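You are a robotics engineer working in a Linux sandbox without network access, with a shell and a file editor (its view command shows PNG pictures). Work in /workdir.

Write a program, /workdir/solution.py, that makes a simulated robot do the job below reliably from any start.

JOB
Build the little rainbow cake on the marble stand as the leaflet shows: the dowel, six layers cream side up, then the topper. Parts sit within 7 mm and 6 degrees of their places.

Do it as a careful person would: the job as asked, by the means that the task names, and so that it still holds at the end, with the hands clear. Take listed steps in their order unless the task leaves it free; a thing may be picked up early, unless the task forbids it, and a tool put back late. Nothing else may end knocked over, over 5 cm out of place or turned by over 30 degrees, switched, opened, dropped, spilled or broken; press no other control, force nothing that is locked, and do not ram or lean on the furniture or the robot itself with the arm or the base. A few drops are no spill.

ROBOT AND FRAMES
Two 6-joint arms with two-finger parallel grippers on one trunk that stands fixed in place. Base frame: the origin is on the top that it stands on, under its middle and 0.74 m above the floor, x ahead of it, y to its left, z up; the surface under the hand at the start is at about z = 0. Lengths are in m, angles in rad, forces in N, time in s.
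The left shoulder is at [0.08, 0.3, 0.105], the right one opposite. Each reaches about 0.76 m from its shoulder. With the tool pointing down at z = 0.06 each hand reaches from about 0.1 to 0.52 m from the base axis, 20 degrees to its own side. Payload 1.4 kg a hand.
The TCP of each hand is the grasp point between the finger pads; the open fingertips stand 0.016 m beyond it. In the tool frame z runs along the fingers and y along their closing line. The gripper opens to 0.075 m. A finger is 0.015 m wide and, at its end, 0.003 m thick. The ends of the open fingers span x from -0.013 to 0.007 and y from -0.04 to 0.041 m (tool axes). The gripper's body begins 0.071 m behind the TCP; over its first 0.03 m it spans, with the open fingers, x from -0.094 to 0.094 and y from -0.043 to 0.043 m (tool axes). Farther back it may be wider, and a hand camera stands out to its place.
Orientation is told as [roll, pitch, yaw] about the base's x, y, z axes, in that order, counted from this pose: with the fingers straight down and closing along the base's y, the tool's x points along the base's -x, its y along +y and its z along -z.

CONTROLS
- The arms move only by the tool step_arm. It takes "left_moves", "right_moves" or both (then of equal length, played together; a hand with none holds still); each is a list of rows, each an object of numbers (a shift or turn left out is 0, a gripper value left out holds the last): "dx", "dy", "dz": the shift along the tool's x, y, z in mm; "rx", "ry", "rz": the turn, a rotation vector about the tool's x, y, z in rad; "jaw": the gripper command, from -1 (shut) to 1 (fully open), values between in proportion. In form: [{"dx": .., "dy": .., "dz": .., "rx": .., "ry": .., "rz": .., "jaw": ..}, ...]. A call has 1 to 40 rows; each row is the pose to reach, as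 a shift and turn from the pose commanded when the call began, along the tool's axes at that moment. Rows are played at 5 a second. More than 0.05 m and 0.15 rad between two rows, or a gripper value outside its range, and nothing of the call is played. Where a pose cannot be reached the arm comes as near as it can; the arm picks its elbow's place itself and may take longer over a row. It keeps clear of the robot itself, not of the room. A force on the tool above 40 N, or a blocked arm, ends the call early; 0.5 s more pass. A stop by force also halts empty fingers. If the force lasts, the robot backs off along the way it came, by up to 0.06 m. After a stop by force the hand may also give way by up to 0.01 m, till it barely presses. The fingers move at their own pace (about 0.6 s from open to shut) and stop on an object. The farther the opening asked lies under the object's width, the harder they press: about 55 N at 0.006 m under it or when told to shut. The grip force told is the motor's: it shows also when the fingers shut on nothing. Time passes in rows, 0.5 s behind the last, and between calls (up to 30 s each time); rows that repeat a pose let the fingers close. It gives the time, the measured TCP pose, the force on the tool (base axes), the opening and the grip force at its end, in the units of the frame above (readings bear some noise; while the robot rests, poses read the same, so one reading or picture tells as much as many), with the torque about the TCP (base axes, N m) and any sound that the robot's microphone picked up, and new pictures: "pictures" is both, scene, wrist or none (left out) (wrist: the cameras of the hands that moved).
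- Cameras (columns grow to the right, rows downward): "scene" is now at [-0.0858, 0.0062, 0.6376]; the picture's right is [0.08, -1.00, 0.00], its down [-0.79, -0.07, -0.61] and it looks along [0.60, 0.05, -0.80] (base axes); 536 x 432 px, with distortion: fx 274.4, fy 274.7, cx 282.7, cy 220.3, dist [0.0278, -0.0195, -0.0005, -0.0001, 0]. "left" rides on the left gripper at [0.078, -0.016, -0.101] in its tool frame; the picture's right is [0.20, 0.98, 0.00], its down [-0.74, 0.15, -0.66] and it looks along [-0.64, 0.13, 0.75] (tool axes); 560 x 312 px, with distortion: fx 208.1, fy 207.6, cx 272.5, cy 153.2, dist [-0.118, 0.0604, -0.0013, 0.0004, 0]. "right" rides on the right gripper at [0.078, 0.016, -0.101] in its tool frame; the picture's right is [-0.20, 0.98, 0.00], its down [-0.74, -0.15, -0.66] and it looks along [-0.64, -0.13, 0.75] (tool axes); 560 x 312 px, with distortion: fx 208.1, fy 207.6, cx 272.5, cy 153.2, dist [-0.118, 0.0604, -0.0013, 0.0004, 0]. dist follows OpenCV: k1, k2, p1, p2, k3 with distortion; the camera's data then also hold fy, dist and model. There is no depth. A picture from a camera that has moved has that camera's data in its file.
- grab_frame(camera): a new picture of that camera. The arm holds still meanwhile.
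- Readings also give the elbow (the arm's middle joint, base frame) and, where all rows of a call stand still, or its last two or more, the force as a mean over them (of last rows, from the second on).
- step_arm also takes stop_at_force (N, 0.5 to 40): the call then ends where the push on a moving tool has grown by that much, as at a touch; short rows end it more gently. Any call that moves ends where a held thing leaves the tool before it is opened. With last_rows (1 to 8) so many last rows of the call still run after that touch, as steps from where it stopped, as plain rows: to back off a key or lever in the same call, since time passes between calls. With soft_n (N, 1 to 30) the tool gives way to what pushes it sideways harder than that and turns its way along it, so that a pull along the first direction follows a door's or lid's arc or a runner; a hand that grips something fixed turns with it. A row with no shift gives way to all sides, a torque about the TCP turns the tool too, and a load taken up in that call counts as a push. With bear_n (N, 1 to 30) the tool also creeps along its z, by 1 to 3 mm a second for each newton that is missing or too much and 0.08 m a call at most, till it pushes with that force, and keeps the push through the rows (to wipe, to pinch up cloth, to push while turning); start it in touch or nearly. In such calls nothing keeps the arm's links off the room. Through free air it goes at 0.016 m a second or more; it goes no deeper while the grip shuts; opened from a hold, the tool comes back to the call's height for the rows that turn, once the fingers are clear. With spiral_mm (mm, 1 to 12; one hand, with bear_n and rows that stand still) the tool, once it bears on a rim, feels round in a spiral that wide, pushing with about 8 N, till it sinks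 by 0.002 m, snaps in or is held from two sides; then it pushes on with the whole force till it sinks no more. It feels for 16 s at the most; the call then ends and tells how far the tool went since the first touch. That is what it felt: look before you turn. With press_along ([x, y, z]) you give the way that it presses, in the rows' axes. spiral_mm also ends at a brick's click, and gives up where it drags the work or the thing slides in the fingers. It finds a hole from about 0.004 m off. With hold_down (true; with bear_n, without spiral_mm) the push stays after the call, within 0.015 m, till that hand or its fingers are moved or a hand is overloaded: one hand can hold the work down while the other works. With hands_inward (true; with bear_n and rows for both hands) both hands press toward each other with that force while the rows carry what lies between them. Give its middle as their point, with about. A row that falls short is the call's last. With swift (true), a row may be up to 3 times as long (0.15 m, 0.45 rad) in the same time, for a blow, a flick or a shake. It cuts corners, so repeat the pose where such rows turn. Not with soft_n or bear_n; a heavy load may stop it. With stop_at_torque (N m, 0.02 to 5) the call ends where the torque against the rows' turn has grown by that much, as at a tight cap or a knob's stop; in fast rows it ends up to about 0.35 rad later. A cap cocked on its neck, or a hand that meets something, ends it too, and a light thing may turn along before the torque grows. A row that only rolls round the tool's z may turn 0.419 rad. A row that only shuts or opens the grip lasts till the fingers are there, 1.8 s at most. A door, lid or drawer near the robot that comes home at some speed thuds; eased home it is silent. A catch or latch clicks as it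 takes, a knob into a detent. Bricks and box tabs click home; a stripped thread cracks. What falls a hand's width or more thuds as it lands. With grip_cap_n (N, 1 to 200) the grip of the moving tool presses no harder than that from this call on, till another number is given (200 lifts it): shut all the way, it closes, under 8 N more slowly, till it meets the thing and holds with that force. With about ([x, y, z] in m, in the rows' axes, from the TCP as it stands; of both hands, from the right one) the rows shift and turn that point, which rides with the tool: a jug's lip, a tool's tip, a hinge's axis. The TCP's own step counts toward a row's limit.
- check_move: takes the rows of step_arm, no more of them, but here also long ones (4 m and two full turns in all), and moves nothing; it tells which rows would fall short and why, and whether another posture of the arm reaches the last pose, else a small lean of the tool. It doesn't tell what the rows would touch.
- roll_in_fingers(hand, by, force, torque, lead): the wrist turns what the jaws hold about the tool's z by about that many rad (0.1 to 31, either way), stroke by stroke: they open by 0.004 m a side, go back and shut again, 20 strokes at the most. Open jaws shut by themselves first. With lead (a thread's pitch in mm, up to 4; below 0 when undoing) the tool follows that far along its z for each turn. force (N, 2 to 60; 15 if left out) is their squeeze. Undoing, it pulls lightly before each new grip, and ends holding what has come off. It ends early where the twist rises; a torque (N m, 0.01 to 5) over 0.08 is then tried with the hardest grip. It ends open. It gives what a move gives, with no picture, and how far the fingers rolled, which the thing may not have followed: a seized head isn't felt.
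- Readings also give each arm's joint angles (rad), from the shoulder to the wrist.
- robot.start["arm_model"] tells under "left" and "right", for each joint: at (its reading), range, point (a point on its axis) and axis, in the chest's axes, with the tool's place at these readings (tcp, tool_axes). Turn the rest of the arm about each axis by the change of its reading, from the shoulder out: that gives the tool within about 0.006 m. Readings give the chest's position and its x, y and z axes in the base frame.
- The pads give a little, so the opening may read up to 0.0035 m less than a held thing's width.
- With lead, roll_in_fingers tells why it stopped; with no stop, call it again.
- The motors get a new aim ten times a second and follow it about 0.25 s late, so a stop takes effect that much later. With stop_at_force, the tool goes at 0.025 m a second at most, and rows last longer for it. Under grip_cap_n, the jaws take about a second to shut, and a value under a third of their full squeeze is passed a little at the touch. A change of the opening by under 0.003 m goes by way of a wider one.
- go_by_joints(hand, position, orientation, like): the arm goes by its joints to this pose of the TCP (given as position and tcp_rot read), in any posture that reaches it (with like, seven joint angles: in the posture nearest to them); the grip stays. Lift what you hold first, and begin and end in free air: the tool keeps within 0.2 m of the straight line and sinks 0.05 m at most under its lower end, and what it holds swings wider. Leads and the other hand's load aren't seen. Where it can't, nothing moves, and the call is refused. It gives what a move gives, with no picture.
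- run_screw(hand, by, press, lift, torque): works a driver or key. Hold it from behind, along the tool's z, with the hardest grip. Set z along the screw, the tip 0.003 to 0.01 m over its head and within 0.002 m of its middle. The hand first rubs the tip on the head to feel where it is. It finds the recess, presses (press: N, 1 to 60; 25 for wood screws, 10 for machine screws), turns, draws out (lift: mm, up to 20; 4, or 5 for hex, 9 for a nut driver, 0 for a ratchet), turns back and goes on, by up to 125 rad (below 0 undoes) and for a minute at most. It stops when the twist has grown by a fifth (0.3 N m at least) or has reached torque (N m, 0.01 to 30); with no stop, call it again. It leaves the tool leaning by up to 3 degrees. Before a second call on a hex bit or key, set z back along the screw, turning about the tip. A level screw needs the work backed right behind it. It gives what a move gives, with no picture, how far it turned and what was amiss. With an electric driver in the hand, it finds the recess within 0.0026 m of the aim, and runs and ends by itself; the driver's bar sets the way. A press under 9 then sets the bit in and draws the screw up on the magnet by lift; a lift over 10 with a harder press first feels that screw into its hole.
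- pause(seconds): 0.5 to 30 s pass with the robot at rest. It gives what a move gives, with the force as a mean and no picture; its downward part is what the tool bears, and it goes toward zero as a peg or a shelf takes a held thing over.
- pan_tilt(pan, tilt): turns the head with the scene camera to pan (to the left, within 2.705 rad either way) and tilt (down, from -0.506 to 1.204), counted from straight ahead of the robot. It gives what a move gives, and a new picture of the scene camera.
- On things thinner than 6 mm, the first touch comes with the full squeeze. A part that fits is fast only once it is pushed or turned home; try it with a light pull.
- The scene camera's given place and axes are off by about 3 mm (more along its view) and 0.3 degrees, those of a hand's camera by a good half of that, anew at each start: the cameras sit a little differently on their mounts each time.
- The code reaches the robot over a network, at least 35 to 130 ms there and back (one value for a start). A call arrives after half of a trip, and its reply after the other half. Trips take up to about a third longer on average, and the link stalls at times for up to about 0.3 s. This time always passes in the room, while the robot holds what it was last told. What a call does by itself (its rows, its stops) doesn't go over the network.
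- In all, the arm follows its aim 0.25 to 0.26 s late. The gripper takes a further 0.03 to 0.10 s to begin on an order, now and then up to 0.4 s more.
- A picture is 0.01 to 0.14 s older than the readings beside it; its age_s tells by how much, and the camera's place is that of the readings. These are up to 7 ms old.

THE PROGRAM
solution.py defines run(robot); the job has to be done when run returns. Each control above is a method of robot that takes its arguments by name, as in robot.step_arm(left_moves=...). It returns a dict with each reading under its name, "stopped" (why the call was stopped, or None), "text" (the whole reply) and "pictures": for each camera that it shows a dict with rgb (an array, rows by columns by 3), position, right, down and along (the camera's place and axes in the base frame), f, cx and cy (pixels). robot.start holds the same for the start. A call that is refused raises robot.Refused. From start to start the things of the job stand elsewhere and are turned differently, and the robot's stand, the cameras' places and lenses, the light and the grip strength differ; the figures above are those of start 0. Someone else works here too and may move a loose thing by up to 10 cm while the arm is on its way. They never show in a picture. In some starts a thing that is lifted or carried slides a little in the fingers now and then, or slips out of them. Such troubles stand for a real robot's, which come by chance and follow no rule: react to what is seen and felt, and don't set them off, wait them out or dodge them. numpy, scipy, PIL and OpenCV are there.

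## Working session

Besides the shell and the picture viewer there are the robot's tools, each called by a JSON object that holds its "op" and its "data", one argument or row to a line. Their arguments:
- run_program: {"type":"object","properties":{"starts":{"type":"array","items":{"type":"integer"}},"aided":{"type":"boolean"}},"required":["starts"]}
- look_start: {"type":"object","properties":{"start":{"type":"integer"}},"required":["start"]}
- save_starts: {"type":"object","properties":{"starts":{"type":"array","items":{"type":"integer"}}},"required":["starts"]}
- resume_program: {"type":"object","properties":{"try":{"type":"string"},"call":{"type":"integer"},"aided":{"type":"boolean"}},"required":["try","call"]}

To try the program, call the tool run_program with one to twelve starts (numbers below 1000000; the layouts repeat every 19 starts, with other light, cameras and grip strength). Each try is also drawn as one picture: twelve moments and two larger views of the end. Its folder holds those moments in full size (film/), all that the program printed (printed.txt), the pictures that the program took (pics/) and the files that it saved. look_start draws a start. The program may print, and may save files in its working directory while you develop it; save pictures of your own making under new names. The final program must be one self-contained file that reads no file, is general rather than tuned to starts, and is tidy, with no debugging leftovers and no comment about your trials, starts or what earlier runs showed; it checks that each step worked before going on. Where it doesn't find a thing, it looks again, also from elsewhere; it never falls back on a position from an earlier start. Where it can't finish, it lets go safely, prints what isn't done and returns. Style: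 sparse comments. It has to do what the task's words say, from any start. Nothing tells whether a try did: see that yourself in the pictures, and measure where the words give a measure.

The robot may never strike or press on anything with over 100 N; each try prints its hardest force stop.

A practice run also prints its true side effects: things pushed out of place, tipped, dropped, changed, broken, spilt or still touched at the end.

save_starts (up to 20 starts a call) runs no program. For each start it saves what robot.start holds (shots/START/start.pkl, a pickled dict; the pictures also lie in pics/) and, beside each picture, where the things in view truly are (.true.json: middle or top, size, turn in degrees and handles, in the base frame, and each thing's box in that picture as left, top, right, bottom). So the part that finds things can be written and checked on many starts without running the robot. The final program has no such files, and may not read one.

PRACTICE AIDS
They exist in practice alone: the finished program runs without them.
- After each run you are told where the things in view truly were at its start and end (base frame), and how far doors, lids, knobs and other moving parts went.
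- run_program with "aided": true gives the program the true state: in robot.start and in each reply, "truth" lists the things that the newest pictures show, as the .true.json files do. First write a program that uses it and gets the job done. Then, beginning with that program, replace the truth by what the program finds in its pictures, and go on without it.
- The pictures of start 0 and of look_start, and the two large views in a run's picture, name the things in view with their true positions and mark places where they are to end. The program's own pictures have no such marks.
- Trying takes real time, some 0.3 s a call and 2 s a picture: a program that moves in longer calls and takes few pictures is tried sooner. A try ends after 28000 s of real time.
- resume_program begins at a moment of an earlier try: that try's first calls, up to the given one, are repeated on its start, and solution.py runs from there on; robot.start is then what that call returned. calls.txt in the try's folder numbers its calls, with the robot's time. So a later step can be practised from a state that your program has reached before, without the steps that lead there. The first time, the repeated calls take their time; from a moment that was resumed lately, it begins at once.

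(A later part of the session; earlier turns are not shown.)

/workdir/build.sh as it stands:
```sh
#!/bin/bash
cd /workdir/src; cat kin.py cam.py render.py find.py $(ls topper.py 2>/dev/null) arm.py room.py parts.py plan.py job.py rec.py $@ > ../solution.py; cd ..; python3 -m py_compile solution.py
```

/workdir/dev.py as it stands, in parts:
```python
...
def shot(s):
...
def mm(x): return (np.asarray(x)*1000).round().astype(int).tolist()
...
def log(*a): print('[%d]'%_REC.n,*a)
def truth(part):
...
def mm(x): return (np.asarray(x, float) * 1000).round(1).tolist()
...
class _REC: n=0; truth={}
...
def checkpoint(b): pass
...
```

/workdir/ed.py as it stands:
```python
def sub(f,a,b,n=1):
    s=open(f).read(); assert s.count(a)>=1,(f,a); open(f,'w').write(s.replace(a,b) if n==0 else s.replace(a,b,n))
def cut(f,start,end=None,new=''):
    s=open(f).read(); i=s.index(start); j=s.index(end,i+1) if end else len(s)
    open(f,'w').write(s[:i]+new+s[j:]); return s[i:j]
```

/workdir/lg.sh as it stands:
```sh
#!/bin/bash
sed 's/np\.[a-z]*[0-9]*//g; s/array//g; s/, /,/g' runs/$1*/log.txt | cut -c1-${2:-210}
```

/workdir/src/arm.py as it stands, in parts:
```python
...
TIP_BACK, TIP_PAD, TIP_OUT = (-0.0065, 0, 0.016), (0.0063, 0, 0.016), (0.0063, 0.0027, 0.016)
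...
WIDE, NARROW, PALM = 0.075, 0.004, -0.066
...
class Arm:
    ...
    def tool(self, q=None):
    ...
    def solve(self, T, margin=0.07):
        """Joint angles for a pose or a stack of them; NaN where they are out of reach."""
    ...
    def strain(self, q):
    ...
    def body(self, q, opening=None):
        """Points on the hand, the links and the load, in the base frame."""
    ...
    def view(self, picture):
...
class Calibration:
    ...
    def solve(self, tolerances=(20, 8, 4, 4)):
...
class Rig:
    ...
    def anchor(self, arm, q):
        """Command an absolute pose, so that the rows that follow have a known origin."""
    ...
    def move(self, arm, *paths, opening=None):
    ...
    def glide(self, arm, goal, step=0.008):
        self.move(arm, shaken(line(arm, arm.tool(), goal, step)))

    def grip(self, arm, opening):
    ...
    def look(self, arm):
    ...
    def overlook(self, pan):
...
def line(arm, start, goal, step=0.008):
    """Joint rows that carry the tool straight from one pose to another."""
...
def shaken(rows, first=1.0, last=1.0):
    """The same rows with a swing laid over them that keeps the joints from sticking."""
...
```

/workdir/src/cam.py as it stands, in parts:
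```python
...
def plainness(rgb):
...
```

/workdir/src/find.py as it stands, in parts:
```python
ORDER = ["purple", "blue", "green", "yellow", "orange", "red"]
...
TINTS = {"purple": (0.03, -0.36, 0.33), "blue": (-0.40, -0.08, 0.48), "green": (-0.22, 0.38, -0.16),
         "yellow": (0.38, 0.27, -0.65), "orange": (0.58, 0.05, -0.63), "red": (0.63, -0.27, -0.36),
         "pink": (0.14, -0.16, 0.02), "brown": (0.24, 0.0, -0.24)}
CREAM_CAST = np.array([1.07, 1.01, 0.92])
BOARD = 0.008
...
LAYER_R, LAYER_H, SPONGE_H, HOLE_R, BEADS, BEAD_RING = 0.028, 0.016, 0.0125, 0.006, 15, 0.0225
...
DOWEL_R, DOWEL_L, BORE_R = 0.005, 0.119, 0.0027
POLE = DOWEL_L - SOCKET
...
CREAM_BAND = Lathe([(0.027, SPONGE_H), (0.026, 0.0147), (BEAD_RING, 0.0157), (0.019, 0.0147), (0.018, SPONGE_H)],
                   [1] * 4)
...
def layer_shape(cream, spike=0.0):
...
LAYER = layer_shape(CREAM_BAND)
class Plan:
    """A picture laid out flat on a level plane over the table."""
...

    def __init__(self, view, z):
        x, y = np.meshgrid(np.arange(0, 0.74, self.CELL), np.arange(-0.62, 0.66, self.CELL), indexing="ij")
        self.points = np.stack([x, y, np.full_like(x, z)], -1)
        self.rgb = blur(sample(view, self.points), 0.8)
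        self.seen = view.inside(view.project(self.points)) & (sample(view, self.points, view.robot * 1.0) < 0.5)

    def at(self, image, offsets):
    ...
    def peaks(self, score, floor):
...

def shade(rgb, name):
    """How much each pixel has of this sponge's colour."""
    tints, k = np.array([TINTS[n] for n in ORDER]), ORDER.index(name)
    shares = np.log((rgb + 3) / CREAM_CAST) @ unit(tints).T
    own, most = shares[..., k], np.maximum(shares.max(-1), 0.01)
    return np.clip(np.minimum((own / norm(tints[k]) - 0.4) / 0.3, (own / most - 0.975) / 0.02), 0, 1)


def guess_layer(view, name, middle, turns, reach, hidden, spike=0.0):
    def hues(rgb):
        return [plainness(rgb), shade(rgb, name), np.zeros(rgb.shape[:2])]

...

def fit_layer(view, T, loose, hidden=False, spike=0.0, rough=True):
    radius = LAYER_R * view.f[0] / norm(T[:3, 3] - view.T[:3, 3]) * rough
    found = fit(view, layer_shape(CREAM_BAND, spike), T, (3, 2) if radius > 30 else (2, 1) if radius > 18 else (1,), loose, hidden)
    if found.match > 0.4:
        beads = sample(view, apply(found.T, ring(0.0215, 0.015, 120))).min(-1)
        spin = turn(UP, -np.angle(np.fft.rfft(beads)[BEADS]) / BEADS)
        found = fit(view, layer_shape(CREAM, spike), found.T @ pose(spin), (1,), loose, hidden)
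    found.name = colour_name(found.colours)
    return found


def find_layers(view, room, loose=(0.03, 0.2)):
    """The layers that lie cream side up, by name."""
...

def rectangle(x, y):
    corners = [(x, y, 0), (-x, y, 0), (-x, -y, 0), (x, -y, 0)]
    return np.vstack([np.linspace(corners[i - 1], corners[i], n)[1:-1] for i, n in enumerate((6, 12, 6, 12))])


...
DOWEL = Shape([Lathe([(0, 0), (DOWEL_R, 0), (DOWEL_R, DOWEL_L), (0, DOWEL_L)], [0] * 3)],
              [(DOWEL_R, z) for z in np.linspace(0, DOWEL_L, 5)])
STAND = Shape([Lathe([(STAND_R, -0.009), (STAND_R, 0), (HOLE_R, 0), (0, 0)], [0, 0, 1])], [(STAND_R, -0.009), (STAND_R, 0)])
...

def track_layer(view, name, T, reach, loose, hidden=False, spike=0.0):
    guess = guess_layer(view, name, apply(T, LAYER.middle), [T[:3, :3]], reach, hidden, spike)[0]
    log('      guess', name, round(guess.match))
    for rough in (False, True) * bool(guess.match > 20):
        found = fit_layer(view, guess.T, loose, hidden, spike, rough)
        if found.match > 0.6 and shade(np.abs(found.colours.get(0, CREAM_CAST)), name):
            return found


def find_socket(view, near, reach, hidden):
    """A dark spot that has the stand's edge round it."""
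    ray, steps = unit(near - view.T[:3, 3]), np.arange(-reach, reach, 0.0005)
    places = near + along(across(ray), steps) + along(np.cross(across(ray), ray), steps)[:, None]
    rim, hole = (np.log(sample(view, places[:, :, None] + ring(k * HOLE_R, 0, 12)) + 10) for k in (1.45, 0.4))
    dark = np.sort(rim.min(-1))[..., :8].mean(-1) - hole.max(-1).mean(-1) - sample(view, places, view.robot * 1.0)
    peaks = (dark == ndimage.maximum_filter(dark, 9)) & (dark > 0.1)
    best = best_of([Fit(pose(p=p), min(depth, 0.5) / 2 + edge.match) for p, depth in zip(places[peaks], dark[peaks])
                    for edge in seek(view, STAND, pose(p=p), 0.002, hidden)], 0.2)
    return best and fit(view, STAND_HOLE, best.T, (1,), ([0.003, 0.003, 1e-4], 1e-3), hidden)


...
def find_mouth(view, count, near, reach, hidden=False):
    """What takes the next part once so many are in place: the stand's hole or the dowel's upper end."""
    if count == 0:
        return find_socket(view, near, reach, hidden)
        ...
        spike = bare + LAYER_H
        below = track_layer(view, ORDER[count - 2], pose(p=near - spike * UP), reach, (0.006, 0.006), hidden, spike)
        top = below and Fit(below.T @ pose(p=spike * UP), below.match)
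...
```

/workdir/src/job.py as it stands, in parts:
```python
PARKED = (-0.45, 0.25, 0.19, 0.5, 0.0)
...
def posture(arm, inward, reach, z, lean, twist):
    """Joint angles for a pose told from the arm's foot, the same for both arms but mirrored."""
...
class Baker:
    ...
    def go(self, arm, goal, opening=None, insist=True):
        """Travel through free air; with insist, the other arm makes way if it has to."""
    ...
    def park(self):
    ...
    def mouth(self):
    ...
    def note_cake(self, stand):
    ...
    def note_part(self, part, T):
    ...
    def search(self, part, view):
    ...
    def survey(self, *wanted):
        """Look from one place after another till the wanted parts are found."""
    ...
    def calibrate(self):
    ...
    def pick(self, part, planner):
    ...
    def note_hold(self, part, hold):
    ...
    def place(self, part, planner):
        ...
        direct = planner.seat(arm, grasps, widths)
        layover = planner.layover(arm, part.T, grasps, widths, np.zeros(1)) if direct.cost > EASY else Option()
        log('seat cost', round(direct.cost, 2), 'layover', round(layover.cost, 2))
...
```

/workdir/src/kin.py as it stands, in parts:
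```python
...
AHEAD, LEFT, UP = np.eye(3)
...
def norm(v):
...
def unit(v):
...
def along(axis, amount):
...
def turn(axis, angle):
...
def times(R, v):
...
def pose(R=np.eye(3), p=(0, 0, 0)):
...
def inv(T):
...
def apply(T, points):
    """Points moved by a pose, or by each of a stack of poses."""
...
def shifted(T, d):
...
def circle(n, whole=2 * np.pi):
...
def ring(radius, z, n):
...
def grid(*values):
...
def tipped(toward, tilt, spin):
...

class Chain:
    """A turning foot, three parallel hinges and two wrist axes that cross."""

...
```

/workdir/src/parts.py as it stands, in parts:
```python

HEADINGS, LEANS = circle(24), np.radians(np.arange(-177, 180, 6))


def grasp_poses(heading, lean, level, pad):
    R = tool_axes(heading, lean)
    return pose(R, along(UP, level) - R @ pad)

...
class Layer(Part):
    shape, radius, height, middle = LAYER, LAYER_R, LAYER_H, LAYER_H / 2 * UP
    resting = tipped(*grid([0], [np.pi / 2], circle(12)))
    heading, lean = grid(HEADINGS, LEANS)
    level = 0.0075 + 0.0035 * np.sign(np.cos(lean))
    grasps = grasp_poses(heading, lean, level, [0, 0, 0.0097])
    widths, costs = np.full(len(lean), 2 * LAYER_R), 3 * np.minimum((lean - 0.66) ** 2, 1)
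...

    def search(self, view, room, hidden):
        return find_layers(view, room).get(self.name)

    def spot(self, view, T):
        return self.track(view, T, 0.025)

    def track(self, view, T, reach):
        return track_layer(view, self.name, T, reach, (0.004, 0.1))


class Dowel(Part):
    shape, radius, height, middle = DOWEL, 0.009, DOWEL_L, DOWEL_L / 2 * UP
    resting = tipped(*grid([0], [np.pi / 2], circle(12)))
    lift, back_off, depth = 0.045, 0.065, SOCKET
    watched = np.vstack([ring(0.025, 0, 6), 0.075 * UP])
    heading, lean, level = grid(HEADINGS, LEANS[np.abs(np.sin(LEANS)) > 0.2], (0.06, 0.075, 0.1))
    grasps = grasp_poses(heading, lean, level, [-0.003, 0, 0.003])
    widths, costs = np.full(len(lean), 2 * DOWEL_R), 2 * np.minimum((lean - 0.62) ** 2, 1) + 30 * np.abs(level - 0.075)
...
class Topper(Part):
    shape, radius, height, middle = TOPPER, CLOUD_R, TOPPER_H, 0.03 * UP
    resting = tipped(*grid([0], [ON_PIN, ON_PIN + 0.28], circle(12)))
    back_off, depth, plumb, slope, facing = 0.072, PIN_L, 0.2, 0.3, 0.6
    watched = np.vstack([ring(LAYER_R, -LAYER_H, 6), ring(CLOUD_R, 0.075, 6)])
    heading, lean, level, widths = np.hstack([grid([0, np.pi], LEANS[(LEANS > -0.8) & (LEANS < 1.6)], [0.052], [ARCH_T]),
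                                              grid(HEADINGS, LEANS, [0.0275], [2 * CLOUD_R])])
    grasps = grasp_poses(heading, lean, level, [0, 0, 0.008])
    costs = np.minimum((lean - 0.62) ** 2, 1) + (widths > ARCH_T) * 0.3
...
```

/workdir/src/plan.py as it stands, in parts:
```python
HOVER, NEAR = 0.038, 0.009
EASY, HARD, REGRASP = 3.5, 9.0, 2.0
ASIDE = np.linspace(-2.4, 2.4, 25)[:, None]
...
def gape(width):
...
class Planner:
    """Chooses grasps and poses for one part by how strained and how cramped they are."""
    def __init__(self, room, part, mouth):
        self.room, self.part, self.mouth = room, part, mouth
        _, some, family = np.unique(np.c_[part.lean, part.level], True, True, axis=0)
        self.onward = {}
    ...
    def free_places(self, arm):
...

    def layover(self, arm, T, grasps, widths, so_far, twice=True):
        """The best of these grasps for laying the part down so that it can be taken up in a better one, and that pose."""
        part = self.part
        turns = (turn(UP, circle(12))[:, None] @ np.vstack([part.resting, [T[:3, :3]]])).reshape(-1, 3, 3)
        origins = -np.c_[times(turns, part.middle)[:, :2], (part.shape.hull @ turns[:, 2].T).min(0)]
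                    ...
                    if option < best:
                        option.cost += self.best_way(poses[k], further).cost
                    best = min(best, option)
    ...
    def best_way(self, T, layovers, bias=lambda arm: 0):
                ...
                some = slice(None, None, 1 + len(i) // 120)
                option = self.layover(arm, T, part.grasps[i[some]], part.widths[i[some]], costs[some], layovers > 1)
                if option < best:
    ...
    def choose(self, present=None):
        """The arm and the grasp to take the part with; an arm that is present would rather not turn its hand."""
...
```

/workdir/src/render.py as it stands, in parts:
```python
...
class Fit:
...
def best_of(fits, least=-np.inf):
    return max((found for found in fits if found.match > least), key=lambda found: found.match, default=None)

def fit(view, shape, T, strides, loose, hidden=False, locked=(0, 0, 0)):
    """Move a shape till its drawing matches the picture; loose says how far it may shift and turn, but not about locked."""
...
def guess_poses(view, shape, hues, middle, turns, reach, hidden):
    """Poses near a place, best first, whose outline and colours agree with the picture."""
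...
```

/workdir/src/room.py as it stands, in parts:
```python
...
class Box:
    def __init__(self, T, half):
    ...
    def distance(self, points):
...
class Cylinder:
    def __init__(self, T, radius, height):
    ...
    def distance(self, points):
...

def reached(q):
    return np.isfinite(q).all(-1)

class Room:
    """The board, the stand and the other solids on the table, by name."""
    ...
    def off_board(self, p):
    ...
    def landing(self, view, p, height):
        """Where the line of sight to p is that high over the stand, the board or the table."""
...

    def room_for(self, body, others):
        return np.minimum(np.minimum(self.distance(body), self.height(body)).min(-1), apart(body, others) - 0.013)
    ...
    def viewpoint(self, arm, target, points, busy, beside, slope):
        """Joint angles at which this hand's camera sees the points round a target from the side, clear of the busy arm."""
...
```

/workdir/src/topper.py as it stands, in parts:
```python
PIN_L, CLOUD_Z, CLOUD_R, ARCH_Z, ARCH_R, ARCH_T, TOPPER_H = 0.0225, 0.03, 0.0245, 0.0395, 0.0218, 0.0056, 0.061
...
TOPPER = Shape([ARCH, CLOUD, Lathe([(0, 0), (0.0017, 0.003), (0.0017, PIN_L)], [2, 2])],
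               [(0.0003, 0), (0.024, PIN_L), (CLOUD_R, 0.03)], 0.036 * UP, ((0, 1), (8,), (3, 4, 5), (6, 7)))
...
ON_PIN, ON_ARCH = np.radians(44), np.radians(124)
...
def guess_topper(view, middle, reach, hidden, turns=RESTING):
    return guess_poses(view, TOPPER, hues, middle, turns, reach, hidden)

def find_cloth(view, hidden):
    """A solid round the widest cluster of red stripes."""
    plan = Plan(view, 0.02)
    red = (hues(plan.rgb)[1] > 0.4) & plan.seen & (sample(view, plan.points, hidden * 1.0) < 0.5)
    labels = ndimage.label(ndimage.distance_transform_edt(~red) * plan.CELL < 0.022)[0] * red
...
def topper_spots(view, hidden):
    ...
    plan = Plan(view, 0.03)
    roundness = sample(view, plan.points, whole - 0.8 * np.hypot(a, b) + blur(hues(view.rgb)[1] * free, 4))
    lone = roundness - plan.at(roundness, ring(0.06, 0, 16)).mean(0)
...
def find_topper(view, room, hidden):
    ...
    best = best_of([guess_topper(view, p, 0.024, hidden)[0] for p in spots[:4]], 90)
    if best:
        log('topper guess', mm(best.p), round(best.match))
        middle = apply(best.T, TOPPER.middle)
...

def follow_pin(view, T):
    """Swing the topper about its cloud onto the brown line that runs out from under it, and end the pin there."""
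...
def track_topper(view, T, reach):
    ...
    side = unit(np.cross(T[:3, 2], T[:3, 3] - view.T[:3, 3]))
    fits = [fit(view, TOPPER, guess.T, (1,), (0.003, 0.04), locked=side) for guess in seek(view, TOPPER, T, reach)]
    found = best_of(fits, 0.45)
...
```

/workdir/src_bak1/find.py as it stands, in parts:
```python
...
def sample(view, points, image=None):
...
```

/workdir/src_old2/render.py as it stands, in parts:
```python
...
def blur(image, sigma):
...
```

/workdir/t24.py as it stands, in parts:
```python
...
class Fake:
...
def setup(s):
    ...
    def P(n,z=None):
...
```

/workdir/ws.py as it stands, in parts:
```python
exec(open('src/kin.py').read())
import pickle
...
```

```bash
cd /workdir && python3 - <<'E'
from ed import *
# --- rolls about the line of sight for held parts
open('src/render.py','a').write('''

def guess_near(view, shape, hues, T, reach, roll, hidden=False):
    """The best pose across the line of sight and rolled about it by up to that much."""
    middle = apply(T, shape.middle)
    turns = turn(unit(middle - view.T[:3, 3]), np.arange(-roll, roll + 0.01, 0.15)) @ T[:3, :3]
    return max(guess_poses(view, shape, hues, middle, turns, reach, hidden),
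               key=lambda guess: guess.match * (1 - 0.25 * norm(guess.axis - T[:3, 2])))
''')
cut('src/find.py','def shade','def fit_layer','''def sponge_hues(name):
    """A function that tells how plain each pixel is and how much it has of this sponge's colour."""
    def hues(rgb):
        shares = np.log((np.abs(rgb) + 3) / CREAM_CAST) @ unit(np.array([TINTS[n] for n in ORDER])).T
        own, most = shares[..., ORDER.index(name)], np.maximum(shares.max(-1), 0.01)
        shade = np.minimum((own / norm(TINTS[name]) - 0.4) / 0.3, (own / most - 0.975) / 0.02)
        return np.clip([plainness(rgb), shade, 0 * shade], 0, 1)

    return hues


''')
cut('src/find.py','def track_layer','def find_socket','''def track_layer(view, name, T, reach, loose, roll=0.0, hidden=False, spike=0.0):
    hues = sponge_hues(name)
    guess = guess_near(view, layer_shape(CREAM_BAND, spike), hues, T, reach, roll, hidden)
    for rough in (False, True) * bool(guess.match > 30):
        found = fit_layer(view, guess.T, loose, hidden, spike, rough)
        if found.match > 0.6 and hues(found.colours.get(0, CREAM_CAST))[1]:
            return found
        log('      reject', name, round(guess.match), round(found.match, 2), found.colours.get(0))


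''')
sub('src/find.py','reach, (0.006, 0.006), hidden, spike)','reach, (0.006, 0.006), 0, hidden, spike)')
sub('src/topper.py','def hues(rgb)','def rainbow_hues(rgb)')
sub('src/topper.py','TOPPER, hues, middle','TOPPER, rainbow_hues, middle'); sub('src/topper.py','(hues(plan.rgb)','(rainbow_hues(plan.rgb)'); sub('src/topper.py','blur(hues(view.rgb)','blur(rainbow_hues(view.rgb)')
cut('src/topper.py','    fits = [fit(view, TOPPER',None,'''    guess = guess_near(view, TOPPER, rainbow_hues, T, reach, 0.75)
    found = fit(view, TOPPER, guess.T, (1,), (0.003, 0.06), locked=side)
    log('      topper', round(guess.match), mm(guess.axis - T[:3, 2]), round(found.match, 2))
    if guess.match > 40 and found.match > 0.45:
        return Fit(follow_pin(view, found.T), found.match)
''')
cut('src/topper.py','''    if best:
        log('topper guess''','def follow_pin','''    log('topper guess', best and (mm(best.p), round(best.match)))
    return best and room.rested(view, TOPPER, best)


''')
sub('src/room.py','    def room_for','''    def rested(self, view, shape, found):
        """The same fit, moved along the line of sight till the thing rests on what is under it."""
        middle = apply(found.T, shape.middle)
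        height = middle[2] - apply(found.T, shape.hull)[:, 2].min()
        return Fit(shifted(found.T, self.landing(view, middle, height) - middle), found.match)

    def room_for''')
# --- lying dowel
sub('src/find.py','''np.linspace(0, DOWEL_L, 5)])''','''np.linspace(0, DOWEL_L, 5)], DOWEL_L / 2 * UP)''')
sub('src/find.py','''    def __init__(self, view, z):
''','''    def __init__(self, view, z, hidden=False):
''')
sub('src/find.py','(sample(view, self.points, view.robot * 1.0) < 0.5)','(sample(view, self.points, (view.robot | hidden) * 1.0) < 0.5)')
sub('src/topper.py','''    plan = Plan(view, 0.02)
    red = (rainbow_hues(plan.rgb)[1] > 0.4) & plan.seen & (sample(view, plan.points, hidden * 1.0) < 0.5)''','''    plan = Plan(view, 0.02, hidden)
    red = (rainbow_hues(plan.rgb)[1] > 0.4) & plan.seen''')
sub('src/find.py','def rectangle','''def find_lying_dowel(view, hidden):
    """A thin pale line on the table; which end is which is left open."""
    plan, found = Plan(view, BOARD + DOWEL_R, hidden), []
    pale = np.log(plan.rgb.min(-1) + 10)
    for R in tipped(circle(45, np.pi), np.pi / 2, 0):
        ridge = np.tanh(8 * np.maximum(pale - plan.at(pale, along(R[:, 1], [-0.009, 0.009])).max(0), -0.04)) * plan.seen
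        score = plan.at(ridge, along(R[:, 2], np.linspace(-0.055, 0.055, 23))).mean(0)
        found += [Fit(pose(R, p - DOWEL_L / 2 * R[:, 2]), match) for p, match in plan.peaks(score, 0.3)[:1]]
    return best_of(found)


def rectangle''')
# --- parts
cut('src/parts.py','''    def search(self, view, room, hidden):
        return find_layers''','class Dowel','''    def search(self, view, room, hidden):
        plan = Plan(view, BOARD + LAYER_H, hidden)
        spots = plan.peaks(blur(sponge_hues(self.name)(plan.rgb)[1] * plan.seen, 6), 0.08)
        found = find_layers(view, room).get(self.name) or best_of(self.spot(view, pose(p=p - self.middle)) for p, _ in spots[:3])
        return found and room.rested(view, LAYER, found)

    def spot(self, view, T):
        turns = np.vstack([FALLEN, [T[:3, :3]]])
        guesses = guess_poses(view, LAYER, sponge_hues(self.name), apply(T, self.middle), turns, 0.03, False)
        log('   guesses', [(round(g.match), mm(g.axis)) for g in guesses[:3]])
        return best_of([fit_layer(view, guess.T, (0.01, 0.1)) for guess in guesses[:3] if guess.match > 90], 0.7)

    def track(self, view, T, reach):
        return track_layer(view, self.name, T, reach, (0.004, 0.1), 0.45)


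''')
sub('src/parts.py','''    resting = tipped(*grid([0], [np.pi / 2], circle(12)))
    heading, lean = grid''','''    resting = np.vstack([tipped(0, np.pi / 2, circle(12)), FALLEN[:2]])
    heading, lean = grid''')
sub('src/parts.py','resting = tipped(*grid([0], [np.pi / 2], circle(12)))','resting = tipped(0, np.pi / 2, circle(12))')
sub('src/parts.py','resting = tipped(*grid([0], [ON_PIN, ON_PIN + 0.28], circle(12)))','resting = np.vstack([tipped(0, *grid([ON_PIN, ON_PIN + 0.28], circle(12))), tipped(0, ON_ARCH, [np.pi / 2, -np.pi / 2])])')
sub('src/parts.py','''np.radians(np.arange(-177, 180, 6))
''','''np.radians(np.arange(-177, 180, 6))
FALLEN = np.vstack([tipped(0, [0, np.pi], 0), tipped(*grid(circle(12), np.radians([35, 90, 145]), [0]))])
''')
sub('src/render.py','max((found for found in fits if found.match > least)','max((found for found in fits if found and found.match > least)')
# --- planner
sub('src/plan.py','def layover(self, arm, T, grasps','def layover(self, arm, grasps')
sub('src/plan.py','np.vstack([part.resting, [T[:3, :3]]]))','part.resting)')
sub('src/plan.py','option.cost += self.best_way(poses[k], further).cost','option.cost += min(self.best_way(poses[k], further).cost, HOPELESS)')
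sub('src/plan.py','EASY, HARD, REGRASP = 3.5, 9.0, 2.0','EASY, HARD, HOPELESS, REGRASP = 3.5, 8.0, 50.0, 2.0')
sub('src/plan.py','self.layover(arm, T, part.grasps','self.layover(arm, part.grasps')
sub('src/job.py','planner.layover(arm, part.T, grasps','planner.layover(arm, grasps')
# --- best-effort glide
sub('src/arm.py','''        self.move(arm, shaken(line(arm, arm.tool(), goal, step)))
''','''        """Go straight toward the goal, as far as the arm reaches."""
        rows = line(arm, arm.tool(), goal, step)
        rows = rows[np.logical_and.accumulate(reached(rows))]
        if len(rows):
            self.move(arm, shaken(rows))
''')
s=cut('src/room.py','def reached','class Room','')
sub('src/kin.py','class Chain',s+'class Chain')
E
cat > src/exp_drop.py <<'E'

def _drop(self, part, tilt, height, which):
    planner = Planner(self.room, part, self.mouth()); self.pick(part, planner); arm = self.busy
    R = tipped(*grid(circle(24), [tilt], circle(24)))
    p = planner.free_places(arm)[which] if which < 2 else self.room.stand + [0, 0.02, 0]
    if which == 1: p = np.array([0.33, 0.13 * np.sign(arm.chain.foot[1]) + self.room.stand[1], BOARD])
    q = arm.solve(pose(R, p + height * UP - times(R, part.middle)) @ inv(self.hold))
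    cost = arm.strain(q); ok = np.isfinite(cost)
    cost[ok] += 100 * (self.room.room_for(arm.body(q[ok], WIDE), np.ones((1, 3))) < 0.012)
    log('drop', part.name, mm(p), cost.min())
    self.go(arm, q[cost.argmin()]); self.rig.grip(arm, gape(self.width)); self.note_hold(part, None)
    self.rig.glide(arm, shifted(arm.tool(), 0.06 * UP), 0.02)
def _build(self):
    for arm in self.arms: self.rig.anchor(arm, posture(arm, *PARKED))
    self.survey(self.parts[0], self.parts[-1]); self.calibrate()
    odd = self.room.stand[1] > 0
    _drop(self, self.parts[0], 0.5, 0.09, 1 if odd else 2)
    _drop(self, self.parts[4], 1.75, 0.06, 1)
    self.park(); self.rig.overlook(0.0)
    for name in ('cake dowel', 'yellow sponge layer'):
        c = np.array(_REC.truth[name]['centre']); log(_REC.truth[name])
        for arm in self.arms:
            for beside in (AHEAD, LEFT)[:1 + (name == 'cake dowel')]:
                try:
                    other = self.rig.other(arm)
                    self.go(arm, self.room.viewpoint(arm, c, ring(0.06, 0, 6), other.body(other.q), beside, 0.62), NARROW); self.rig.look(arm)
                except Trouble as t: log(t)
            self.go(arm, posture(arm, *PARKED))
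    checkpoint(self)
Baker.build = _build
E
./build.sh exp_drop.py && python3 -c "
from dev import *
for s in range(19): print(s,s+19,shot(s)[1]['marble cake stand']['centre'][:2],end=' | ')"
```

```text
0 19 [0.294, 0.041] | 1 20 [0.341, 0.07] | 2 21 [0.341, 0.02] | 3 22 [0.196, -0.01] | 4 23 [0.361, -0.033] | 5 24 [0.325, -0.034] | 6 25 [0.263, 0.092] | 7 26 [0.336, 0.055] | 8 27 [0.395, -0.053] | 9 28 [0.284, -0.048] | 10 29 [0.187, -0.119] | 11 30 [0.237, -0.067] | 12 31 [0.369, -0.033] | 13 32 [0.351, -0.038] | 14 33 [0.246, -0.05] | 15 34 [0.406, -0.059] | 16 35 [0.341, -0.13] | 17 36 [0.361, -0.051] | 18 37 [0.353, -0.023] | 
```

{"op": "run_program", "data": {
  "starts": [19,24],
  "aided": true
}}

```text
start 19: the program ran to its end; ended at 119 s after 27 calls; force stops 0; side effects: cake yellow is still touched; picture: runs/018_start19/film.png
truly, at the start (base frame, m): marble cake stand middle [0.294, 0.041, 0.025], turned -100.0 degrees; cake dowel middle [0.446, -0.109, 0.074], turned -91.0 degrees; purple sponge layer middle [0.266, 0.219, 0.017], turned 156.0 degrees; blue sponge layer middle [0.135, -0.118, 0.008], turned -152.0 degrees; green sponge layer middle [0.439, 0.355, 0.017], turned 75.0 degrees; yellow sponge layer middle [0.304, -0.122, 0.016], turned -165.0 degrees; orange sponge layer middle [0.251, 0.313, 0.017], turned 102.0 degrees; red sponge layer middle [0.401, 0.182, 0.016], turned -159.0 degrees; rainbow topper middle [0.521, 0.034, 0.023], turned 151.0 degrees; pink sponge layer middle [0.344, -0.207, 0.016], turned -91.0 degrees; dowel rest middle [0.445, -0.139, 0.023], turned -91.0 degrees; brown sponge layer middle [0.249, -0.206, 0.016], turned -91.0 degrees; rainbow cake leaflet middle [0.616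, 0.31, 0.133], turned -90.0 degrees; grey backdrop board middle [0.338, 0.063, 0.004], turned -91.0 degrees; tea towel middle [0.285, 0.547, 0.021], its own corners [[0.403, 0.566, 0.001], [0.276, 0.62, 0.001], [0.217, 0.479, 0.001], [0.244, 0.436, 0.001]], 22% lying open
truly, at the end (base frame, m): marble cake stand middle [0.294, 0.041, 0.025], turned -100.0 degrees; cake dowel middle [0.352, -0.046, 0.013], turned -32.0 degrees; purple sponge layer middle [0.266, 0.219, 0.017], turned 156.0 degrees; blue sponge layer middle [0.135, -0.118, 0.008], turned -152.0 degrees; green sponge layer middle [0.439, 0.355, 0.017], turned 75.0 degrees; yellow sponge layer middle [0.304, -0.121, 0.041], turned -165.0 degrees; orange sponge layer middle [0.251, 0.313, 0.017], turned 102.0 degrees; red sponge layer middle [0.401, 0.182, 0.016], turned -159.0 degrees; rainbow topper middle [0.521, 0.034, 0.023], turned 151.0 degrees; pink sponge layer middle [0.344, -0.207, 0.016], turned -91.0 degrees; brown sponge layer middle [0.249, -0.206, 0.016], turned -91.0 degrees; dowel rest middle [0.445, -0.138, 0.023], turned -91.0 degrees; grey backdrop board middle [0.338, 0.063, 0.004], turned -91.0 degrees; rainbow cake leaflet middle [0.616, 0.31, 0.133], turned -90.0 degrees; tea towel middle [0.284, 0.546, 0.021], its own corners [[0.403, 0.566, 0.001], [0.276, 0.62, 0.001], [0.217, 0.479, 0.001], [0.244, 0.436, 0.0]], 22% lying open
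in run
    else: _run(Recorder(robot))
          ~~~~^^^^^^^^^^^^^^^^^
  File "solution.py", line 1942, in run
    Baker(robot).build()
    ~~~~~~~~~~~~~~~~~~^^
  File "solution.py", line 2022, in _build
    _drop(self, self.parts[4], 1.75, 0.06, 1)
    ~~~~~^^^^^^^^^^^^^^^^^^^^^^^^^^^^^^^^^^^^
  File "solution.py", line 2015, in _drop
    self.go(arm, q[cost.argmin()]); self.rig.grip(arm, gape(self.width)); self.note_hold(part, None)
    ~~~~~~~^^^^^^^^^^^^^^^^^^^^^^^
  File "solution.py", line 1565, in go
    raise Trouble("a pose is out of reach")
<run_path>.Trouble: a pose is out of reach

start 24: the program ran to its end; ended at 122 s after 27 calls; force stops 0; side effects: cake yellow is still touched; picture: runs/018_start24/film.png
truly, at the start (base frame, m): marble cake stand middle [0.325, -0.034, 0.025], turned -91.0 degrees; cake dowel middle [0.432, -0.206, 0.074], turned -91.0 degrees; purple sponge layer middle [0.246, 0.241, 0.017], turned 17.0 degrees; blue sponge layer middle [0.196, 0.047, 0.016], turned -120.0 degrees; green sponge layer middle [0.403, 0.212, 0.017], turned 90.0 degrees; yellow sponge layer middle [0.143, -0.087, 0.013], turned 159.0 degrees; orange sponge layer middle [0.475, -0.129, 0.016], turned -14.0 degrees; red sponge layer middle [0.337, 0.109, 0.017], turned 108.0 degrees; rainbow topper middle [0.44, -0.326, 0.039], turned -81.0 degrees; dowel rest middle [0.431, -0.236, 0.023], turned -91.0 degrees; pink sponge layer middle [0.33, -0.304, 0.016], turned -91.0 degrees; brown sponge layer middle [0.235, -0.302, 0.016], turned -91.0 degrees; tea towel middle [0.285, 0.447, 0.021], its own corners [[0.403, 0.466, 0.001], [0.276, 0.52, 0.001], [0.217, 0.379, 0.001], [0.245, 0.336, 0.0]], 22% lying open; rainbow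 cake leaflet middle [0.608, 0.162, 0.133], turned -91.0 degrees; grey backdrop board middle [0.325, -0.034, 0.004], turned -91.0 degrees
truly, at the end (base frame, m): marble cake stand middle [0.325, -0.034, 0.025], turned -91.0 degrees; cake dowel middle [0.31, 0.024, 0.047], turned 15.0 degrees; purple sponge layer middle [0.246, 0.241, 0.017], turned 17.0 degrees; blue sponge layer middle [0.196, 0.047, 0.016], turned -120.0 degrees; green sponge layer middle [0.403, 0.212, 0.017], turned 90.0 degrees; yellow sponge layer middle [0.145, -0.086, 0.04], turned 159.0 degrees; orange sponge layer middle [0.475, -0.129, 0.016], turned -14.0 degrees; red sponge layer middle [0.337, 0.109, 0.017], turned 108.0 degrees; rainbow topper middle [0.44, -0.326, 0.039], turned -81.0 degrees; grey backdrop board middle [0.325, -0.034, 0.004], turned -91.0 degrees; brown sponge layer middle [0.235, -0.302, 0.016], turned -91.0 degrees; pink sponge layer middle [0.33, -0.304, 0.016], turned -91.0 degrees; dowel rest middle [0.432, -0.237, 0.023], turned -91.0 degrees; tea towel middle [0.285, 0.447, 0.021], its own corners [[0.403, 0.466, 0.001], [0.276, 0.52, 0.001], [0.217, 0.379, 0.001], [0.245, 0.336, 0.0]], 22% lying open; rainbow cake leaflet middle [0.608, 0.162, 0.133], turned -91.0 degrees
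in run
    else: _run(Recorder(robot))
          ~~~~^^^^^^^^^^^^^^^^^
  File "solution.py", line 1942, in run
    Baker(robot).build()
    ~~~~~~~~~~~~~~~~~~^^
  File "solution.py", line 2022, in _build
    _drop(self, self.parts[4], 1.75, 0.06, 1)
    ~~~~~^^^^^^^^^^^^^^^^^^^^^^^^^^^^^^^^^^^^
  File "solution.py", line 2015, in _drop
    self.go(arm, q[cost.argmin()]); self.rig.grip(arm, gape(self.width)); self.note_hold(part, None)
    ~~~~~~~^^^^^^^^^^^^^^^^^^^^^^^
  File "solution.py", line 1565, in go
    raise Trouble("a pose is out of reach")
<run_path>.Trouble: a pose is out of reach
```

```bash
cd /workdir; ./lg.sh 018_start19 170 | grep -v "new place" | sed -n '1,/Traceback/p' | cut -c1-150; tail -n1 runs/018_start19/log.txt; cat t24.py
```

```text
[3 4s] stock ([335.0,57.5,4.0],(0.51)) (([0.5175,0.315 ,0.002 ]),(1.6438633)) ([287.5,42.5,42.0],(0.95))
[3 4s] search dowel ([445.0,-107.5,14.0],[0.0,0.0,1000.0]) ('TRUE',[446,-109,74],0,-91.0)
[3 4s] topper guess ([521.8,55.7,9.7],257)
[3 4s] search topper ([526.7,55.9,4.8],[-347.3,-601.6,719.3]) ('TRUE',[521,34,23],44,151.0)
[12 19s] choose dowel right 0.01 lean 0.58 width 10.0 q [ 0.4471  0.2692  1.7501  0.5729  1.5278 -0.058 ]
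[14 30s] spot ([450.5,-104.6,14.0],[3.3,-7.3,1000.0],(0.89)) was [445.0,-107.5,14.0] ('TRUE',[446,-109,74],0,-91.0)
[14 30s] choose dowel right -0.69 lean 0.58 width 10.0 q [ 0.446   0.279   1.737   0.5613  1.5274 -0.0582]
[16 38s] at grasp [447.9,-105.3,9.0] [0.8,-1.9,1000.0] 1.24 off [0.9,1.3,-1.8] lag [-3.1,-1.6,-8.9,0.8,-1.1,-1.2]
[17 39s] opening 8.5
[18 42s] drop dowel [330.0,-87.5,8.0] 0.009564014400798817
[21 48s] choose yellow right 52.0 lean -0.05 width 56.0 q [0.6293 0.389  1.7694 1.0436 1.563  0.054 ]
[23 79s] spot ([301.4,-123.1,10.3],[28.6,6.7,999.6],(0.88)) was [299.4,-119.8,8.1] ('TRUE',[304,-122,16],0,-165.0)
[23 79s] choose yellow right 51.3 lean 0.05 width 56.0 q [0.6224 0.2935 1.874  0.9351 1.5699 0.0495]
[25 114s] at grasp [306.6,-120.2,6.8] [-1.9,-18.2,999.8] 0.83 off [-2.6,-0.5,2.4] lag [-0.8,-1.3,-5.7,2.3,1.7,1.6]
[26 116s] opening 53.9
[27 119s] drop yellow [330.0,-87.5,8.0] inf
[27 119s] Traceback (most recent call last):
[27 119s] real 591 cpu 76
from dev import *
import dev
tops=pickle.load(open('top_scene.pkl','rb'))
class Fake:
    def __init__(s,d): s.start=d
def setup(s):
    d,T=shot(s); b=Baker(Fake(d)); th=b.room.things
    def P(n,z=None):
        t=T[n]; return pose(turn(UP,np.radians(t['yaw'])),t['centre'])
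    st=np.array(T['marble cake stand']['centre'])*[1,1,0]+STAND_TOP*UP
    b.placed=7; b.note_cake(st); b.room.board=Box(P('grey backdrop board'),BOARD_HALF)
    if 'dowel rest' in T: th['rest']=Box(P('dowel rest'),np.array(T['dowel rest']['size'])/2)
    for n in ('pink','brown'):
        if n+' sponge layer' in T: th[n]=Cylinder(pose(p=np.array(T[n+' sponge layer']['centre'])-.008*UP),LAYER_R,LAYER_H)
    c=np.array(T['rainbow cake leaflet']['centre']); sl=np.arctan(LEAFLET_SLOPE)
    th['leaflet']=Box(pose(rot([0,sl,0]),c),np.array([.004,.21,.148]))
    return b,T,st+POLE*UP
if __name__=='__main__':
  for s in range(19):
    b,T,mouth=setup(s); p=b.parts[-1]; tt=T['rainbow topper']
    if tt['tilt']==0 and s>2: continue
    lo=0.008*(tt['foot_top_z'][0]>-.0135)
    for k,T0 in enumerate([tops[s]] if s not in (0,11) else [pose(R,np.array(tt['centre'])-R@(.0305*UP)) for R in tipped(circle(6),np.radians(tt['tilt']),np.pi/2)]):
        p.T=shifted(T0,(lo-apply(T0,p.shape.hull)[:,2].min())*UP)
        t=time.time(); P=Planner(b.room,p,mouth); t1=time.time(); o=P.choose()
        print(s,tt['tilt'],'to',round(np.degrees(np.arctan2(p.T[1,2],p.T[0,2]))),round(o.cost,1),o.arm and (o.arm.side,mm(p.widths[o.index]),round(np.degrees(p.lean[o.index])),mm(o.T[:3,3]),o.T[:3,2].round(2)),round(t1-t,1),round(time.time()-t1,1))
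```

```bash
cd /workdir && ps aux --sort=-%cpu | head -4 | cut -c1-150; cat > t36.py <<'E'
from t24 import *
rng=np.random.default_rng(int(sys.argv[2]))
kind=sys.argv[1]
for s in (0,2,4,3,8,16):
    for k in range(2 if kind=='flip' else 3):
        b,T,mouth=setup(s); st=mouth-POLE*UP
        for n in ('cake','dowel'): b.room.things.pop(n)
        b.placed=0 if kind=='dowel' else 2; b.note_cake(st); p=b.parts[b.placed]
        while True:
            c=st*[1,1,0]+rng.uniform(-.17,.17,3)*[.8,1.3,0]
            R=tipped(rng.uniform(0,6.28),np.pi if kind=='flip' else np.pi/2,0)
            T0=pose(R,c-R@p.middle); T0=shifted(T0,(BOARD*(b.room.off_board(c)<0)-apply(T0,p.shape.hull)[:,2].min())*UP)
            if b.room.distance(apply(T0,p.shape.hull)).min()>.01 and c[0]>.14: break
        b.note_part(p,T0)
        t=time.time(); P=Planner(b.room,p,st if kind=='dowel' else mouth); o=P.choose()
        print(s,mm(c[:2]),'to',round(np.degrees(np.arctan2(p.T[1,2],p.T[0,2]))),'cost',round(o.cost,1),o.arm and (o.arm.side,'lean',round(np.degrees(p.lean[o.index])),mm(p.level[o.index]),'direct' if np.allclose(o.T,p.T,atol=.005) else (mm(o.T[:3,3]),o.T[:3,2].round(2))),round(time.time()-t,1),'s',flush=True)
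E
(timeout 280 python3 t36.py flip 0 > o1.txt 2>&1 &); timeout 140 python3 t36.py dowel 0; timeout 140 python3 t36.py edge 0; wait; sleep 5; cat o1.txt
```

```text
USER       PID %CPU %MEM    VSZ   RSS TTY      STAT START   TIME COMMAND
root         1  0.2  0.3  66364 13620 ?        S<Ll 13:26   0:42 /process_api --firecracker-init --addr 0.0.0.0:2024 --max-ws-buffer-size 32768 --bloc
root      5048  0.0  0.0      0     0 ?        I    18:45   0:00 [kworker/0:2-virtio_vsock]
0 [331.3, -60.8] to 6 cost inf None 1.0 s
0 [379.2, 223.4] to -98 cost inf None 0.9 s
0 [305.9, 233.3] to 1 cost inf None 0.9 s
2 [212.7, -146.1] to -127 cost inf None 0.9 s
2 [241.7, 117.9] to 112 cost inf None 0.9 s
2 [337.1, 192.2] to 129 cost inf None 0.9 s
4 [331.5, 139.5] to -136 cost inf None 0.9 s
4 [247.9, 114.0] to 86 cost inf None 0.9 s
4 [347.5, 98.0] to 19 cost inf None 0.8 s
3 [170.0, -143.3] to -151 cost inf None 0.9 s
3 [159.3, -184.4] to -26 cost inf None 0.9 s
3 [179.8, 190.9] to 153 cost inf None 1.0 s
8 [427.7, 165.8] to 166 cost inf None 0.9 s
8 [290.3, 48.2] to -12 cost inf None 0.9 s
8 [263.0, 107.7] to -16 cost inf None 0.9 s
16 [245.5, 78.9] to -64 cost inf None 0.9 s
16 [335.6, -248.3] to -28 cost inf None 0.8 s
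16 [216.0, -27.5] to 10 cost inf None 0.9 s
0 [379.2, 223.4] to -98 cost 2.3 ('left', 'lean', 63, 11.0, 'direct') 0.3 s
0 [305.9, 233.3] to 1 cost 3.1 ('left', 'lean', 87, 11.0, ([280.0, 308.0, 36.0], array([ 0., -1.,  0.]))) 0.6 s
0 [165.7, -125.1] to -127 cost 2.9 ('right', 'lean', -93, 4.0, ([236.0, -426.9, 28.0], array([0.5 , 0.87, 0.  ]))) 0.7 s
2 [241.7, 117.9] to 112 cost 2.9 ('left', 'lean', -87, 11.0, ([280.0, 292.0, 36.0], array([0., 1., 0.]))) 0.6 s
2 [337.1, 192.2] to 129 cost 2.9 ('left', 'lean', -93, 4.0, ([280.0, 292.0, 36.0], array([0., 1., 0.]))) 0.5 s
2 [311.5, 192.5] to -136 cost 1.1 ('left', 'lean', 51, 11.0, 'direct') 0.3 s
4 [247.9, 114.0] to 86 cost 1.1 ('left', 'lean', 51, 11.0, 'direct') 0.2 s
4 [347.5, 98.0] to 19 cost 1.2 ('left', 'lean', 63, 11.0, 'direct') 0.2 s
4 [335.0, -166.3] to -151 cost 1.7 ('left', 'lean', 57, 11.0, 'direct') 0.3 s
3 [159.3, -184.4] to -26 cost 1.5 ('right', 'lean', 57, 11.0, 'direct') 0.2 s
3 [179.8, 190.9] to 153 cost 2.9 ('left', 'lean', -93, 4.0, ([280.0, 252.0, 36.0], array([0., 1., 0.]))) 0.5 s
3 [228.7, 208.8] to 166 cost 2.8 ('left', 'lean', -93, 4.0, ([280.0, 252.0, 36.0], array([0., 1., 0.]))) 0.5 s
8 [290.3, 48.2] to -12 cost 2.9 ('left', 'lean', 93, 4.0, ([233.1, 424.0, 28.0], array([ 0.87, -0.5 ,  0.  ]))) 0.7 s
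8 [263.0, 107.7] to -16 cost 2.9 ('left', 'lean', 87, 11.0, ([233.1, 424.0, 28.0], array([ 0.87, -0.5 ,  0.  ]))) 0.6 s
8 [299.5, 155.9] to -64 cost 2.5 ('right', 'lean', 57, 11.0, 'direct') 0.2 s
16 [335.6, -248.3] to -28 cost 3.8 ('right', 'lean', 75, 11.0, ([280.0, -272.0, 35.8], array([ 0., -1.,  0.]))) 0.7 s
16 [216.0, -27.5] to 10 cost 0.9 ('left', 'lean', 57, 11.0, 'direct') 0.2 s
16 [400.6, -343.9] to -176 cost 3.8 ('right', 'lean', -69, 11.0, ([248.0, 0.0, 35.8], array([-1., -0.,  0.]))) 1.0 s
0 [379.2, 223.4] to 82 cost 4.4 ('right', 'lean', -135, 4.0, ([236.0, -426.9, 27.8], array([0.5 , 0.87, 0.  ]))) 0.6 s
0 [305.9, 233.3] to -179 cost 4.3 ('left', 'lean', -135, 4.0, ([280.0, 308.0, 35.8], array([ 0., -1.,  0.]))) 0.6 s
2 [212.7, -146.1] to 53 cost 3.6 ('left', 'lean', -135, 4.0, ([280.0, 308.0, 35.8], array([ 0., -1.,  0.]))) 4.1 s
2 [241.7, 117.9] to -68 cost 3.9 ('left', 'lean', -135, 4.0, ([280.0, 292.0, 35.8], array([0., 1., 0.]))) 0.7 s
4 [357.1, 139.2] to -51 cost 3.3 ('left', 'lean', -135, 4.0, ([280.0, 268.0, 35.8], array([ 0., -1.,  0.]))) 0.6 s
4 [331.5, 139.5] to 44 cost 3.3 ('left', 'lean', -141, 4.0, ([280.0, 268.0, 35.8], array([ 0., -1.,  0.]))) 0.6 s
3 [298.4, -205.1] to -126 cost 4.3 ('left', 'lean', -141, 4.0, ([280.0, 268.0, 35.8], array([ 0., -1.,  0.]))) 0.6 s
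3 [182.5, 121.0] to -161 cost 4.3 ('left', 'lean', -135, 4.0, ([280.0, 268.0, 35.8], array([ 0., -1.,  0.]))) 7.2 s
8 [369.0, -186.3] to 29 cost 3.6 ('right', 'lean', -135, 4.0, ([236.0, -173.1, 36.0], array([ 0.5 , -0.87,  0.  ]))) 0.5 s
8 [358.3, -227.4] to 154 cost 4.3 ('left', 'lean', -135, 4.0, ([236.0, 426.9, 27.8], array([ 0.5 , -0.87,  0.  ]))) 0.5 s
16 [324.8, 70.9] to -27 cost 3.7 ('left', 'lean', -135, 4.0, ([280.0, 328.0, 27.8], array([ 0., -1.,  0.]))) 0.7 s
16 [373.7, 88.8] to -14 cost 4.1 ('left', 'lean', -135, 4.0, ([280.0, 328.0, 28.0], array([ 0., -1.,  0.]))) 0.6 s
```

```bash
cd /workdir && python3 - <<'E'
from ed import *
sub('src/parts.py','along(UP, level) - R @ pad)','along(UP, level) - times(R, along(UP, pad)))')
sub('src/parts.py','level, [0, 0, 0.0097])','level, 0.0097)')
sub('src/parts.py','level, [0, 0, 0.008])','level, 0.008)')
sub('src/parts.py','[0.052], [ARCH_T]','[0.055], [ARCH_T]')
cut('src/parts.py','    heading, lean, level = grid(HEADINGS, LEANS[np.abs','    def search(self, view, room, hidden):\n        hole','''    # The fingertips reach past its axis by bite; only the lesser one is to be had while it lies.
    heading, lean, level, bite = grid(HEADINGS, LEANS[np.abs(np.sin(LEANS)) > 0.3], (0.055, 0.07, 0.095), (0.004, 0.01))
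    grasps = grasp_poses(heading, lean, level, TIP_PAD[2] - (bite - TIP_PAD[0] * np.abs(np.cos(lean))) / np.abs(np.sin(lean)))
    widths = np.full(len(lean), 2 * DOWEL_R)
    costs = 2 * np.minimum((lean - 0.62) ** 2, 1) + 30 * np.abs(level - 0.07) + (bite < DOWEL_R)

''')
sub('src/plan.py','np.c_[part.lean, part.level]','np.c_[part.lean, part.level, part.costs]')
sub('src/exp_drop.py','''    _drop(self, self.parts[4], 1.75, 0.06, 1)
''','''    part = self.parts[4]; planner = Planner(self.room, part, self.mouth() + POLE * UP)
    flip = pose(turn(LEFT, np.pi), LAYER_H * UP); keep = Baker.note_part
    Baker.note_part = lambda s, p, T: keep(s, p, T @ flip if p is part else T)
    part.T = part.T @ flip; part.track = lambda view, T, reach: Fit(Layer.track(part, view, T @ flip, reach).T @ flip)
    try:
        self.pick(part, planner); Baker.note_part = keep; self.place(part, planner)
    except Trouble as t: log(t)
    del part.track; Baker.note_part = keep
''')
E
timeout 200 python3 t36.py dowel 0; ./build.sh exp_drop.py
```

```text
0 [331.3, -60.8] to 6 cost 4.3 ('right', 'lean', 93, 95.0, ([269.7, -368.5, 5.0], array([-0.5 , -0.87,  0.  ]))) 3.0 s
0 [379.2, 223.4] to -98 cost 4.1 ('left', 'lean', 75, 70.0, 'direct') 2.8 s
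0 [305.9, 233.3] to 1 cost 4.0 ('left', 'lean', 87, 95.0, ([280.0, 240.5, 13.0], array([0., 1., 0.]))) 2.7 s
2 [212.7, -146.1] to -127 cost 4.0 ('right', 'lean', -93, 55.0, ([389.7, -368.5, 5.0], array([-0.5 , -0.87,  0.  ]))) 3.0 s
2 [241.7, 117.9] to 112 cost 4.1 ('left', 'lean', -87, 70.0, ([380.0, 160.5, 13.0], array([0., 1., 0.]))) 2.6 s
2 [337.1, 192.2] to 129 cost 4.0 ('left', 'lean', -93, 55.0, ([280.0, 240.5, 13.0], array([0., 1., 0.]))) 2.0 s
4 [331.5, 139.5] to -136 cost 1.7 ('left', 'lean', 51, 70.0, 'direct') 1.5 s
4 [247.9, 114.0] to 86 cost 2.4 ('left', 'lean', 51, 70.0, 'direct') 1.5 s
4 [347.5, 98.0] to 19 cost 4.2 ('left', 'lean', 93, 95.0, ([280.0, 319.5, 13.0], array([ 0., -1.,  0.]))) 3.6 s
3 [170.0, -143.3] to -151 cost 5.4 ('left', 'lean', -99, 95.0, ([280.0, 200.5, 13.0], array([0., 1., 0.]))) 4.0 s
3 [159.3, -184.4] to -26 cost 2.5 ('right', 'lean', 63, 70.0, 'direct') 1.5 s
3 [179.8, 190.9] to 153 cost 4.0 ('left', 'lean', -99, 55.0, ([280.0, 200.5, 13.0], array([0., 1., 0.]))) 8.2 s
8 [427.7, 165.8] to 166 cost 4.1 ('left', 'lean', -87, 70.0, ([380.0, 160.5, 13.0], array([0., 1., 0.]))) 2.5 s
8 [290.3, 48.2] to -12 cost 4.1 ('left', 'lean', 93, 55.0, ([269.7, 368.5, 5.0], array([-0.5 ,  0.87,  0.  ]))) 3.7 s
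8 [263.0, 107.7] to -16 cost 3.9 ('left', 'lean', 87, 95.0, ([269.7, 368.5, 5.0], array([-0.5 ,  0.87,  0.  ]))) 3.7 s
16 [245.5, 78.9] to -64 cost 3.9 ('left', 'lean', 81, 95.0, 'direct') 3.4 s
16 [335.6, -248.3] to -28 cost 4.7 ('right', 'lean', 75, 70.0, 'direct') 2.4 s
16 [216.0, -27.5] to 10 cost 3.3 ('left', 'lean', 75, 70.0, 'direct') 1.4 s
```

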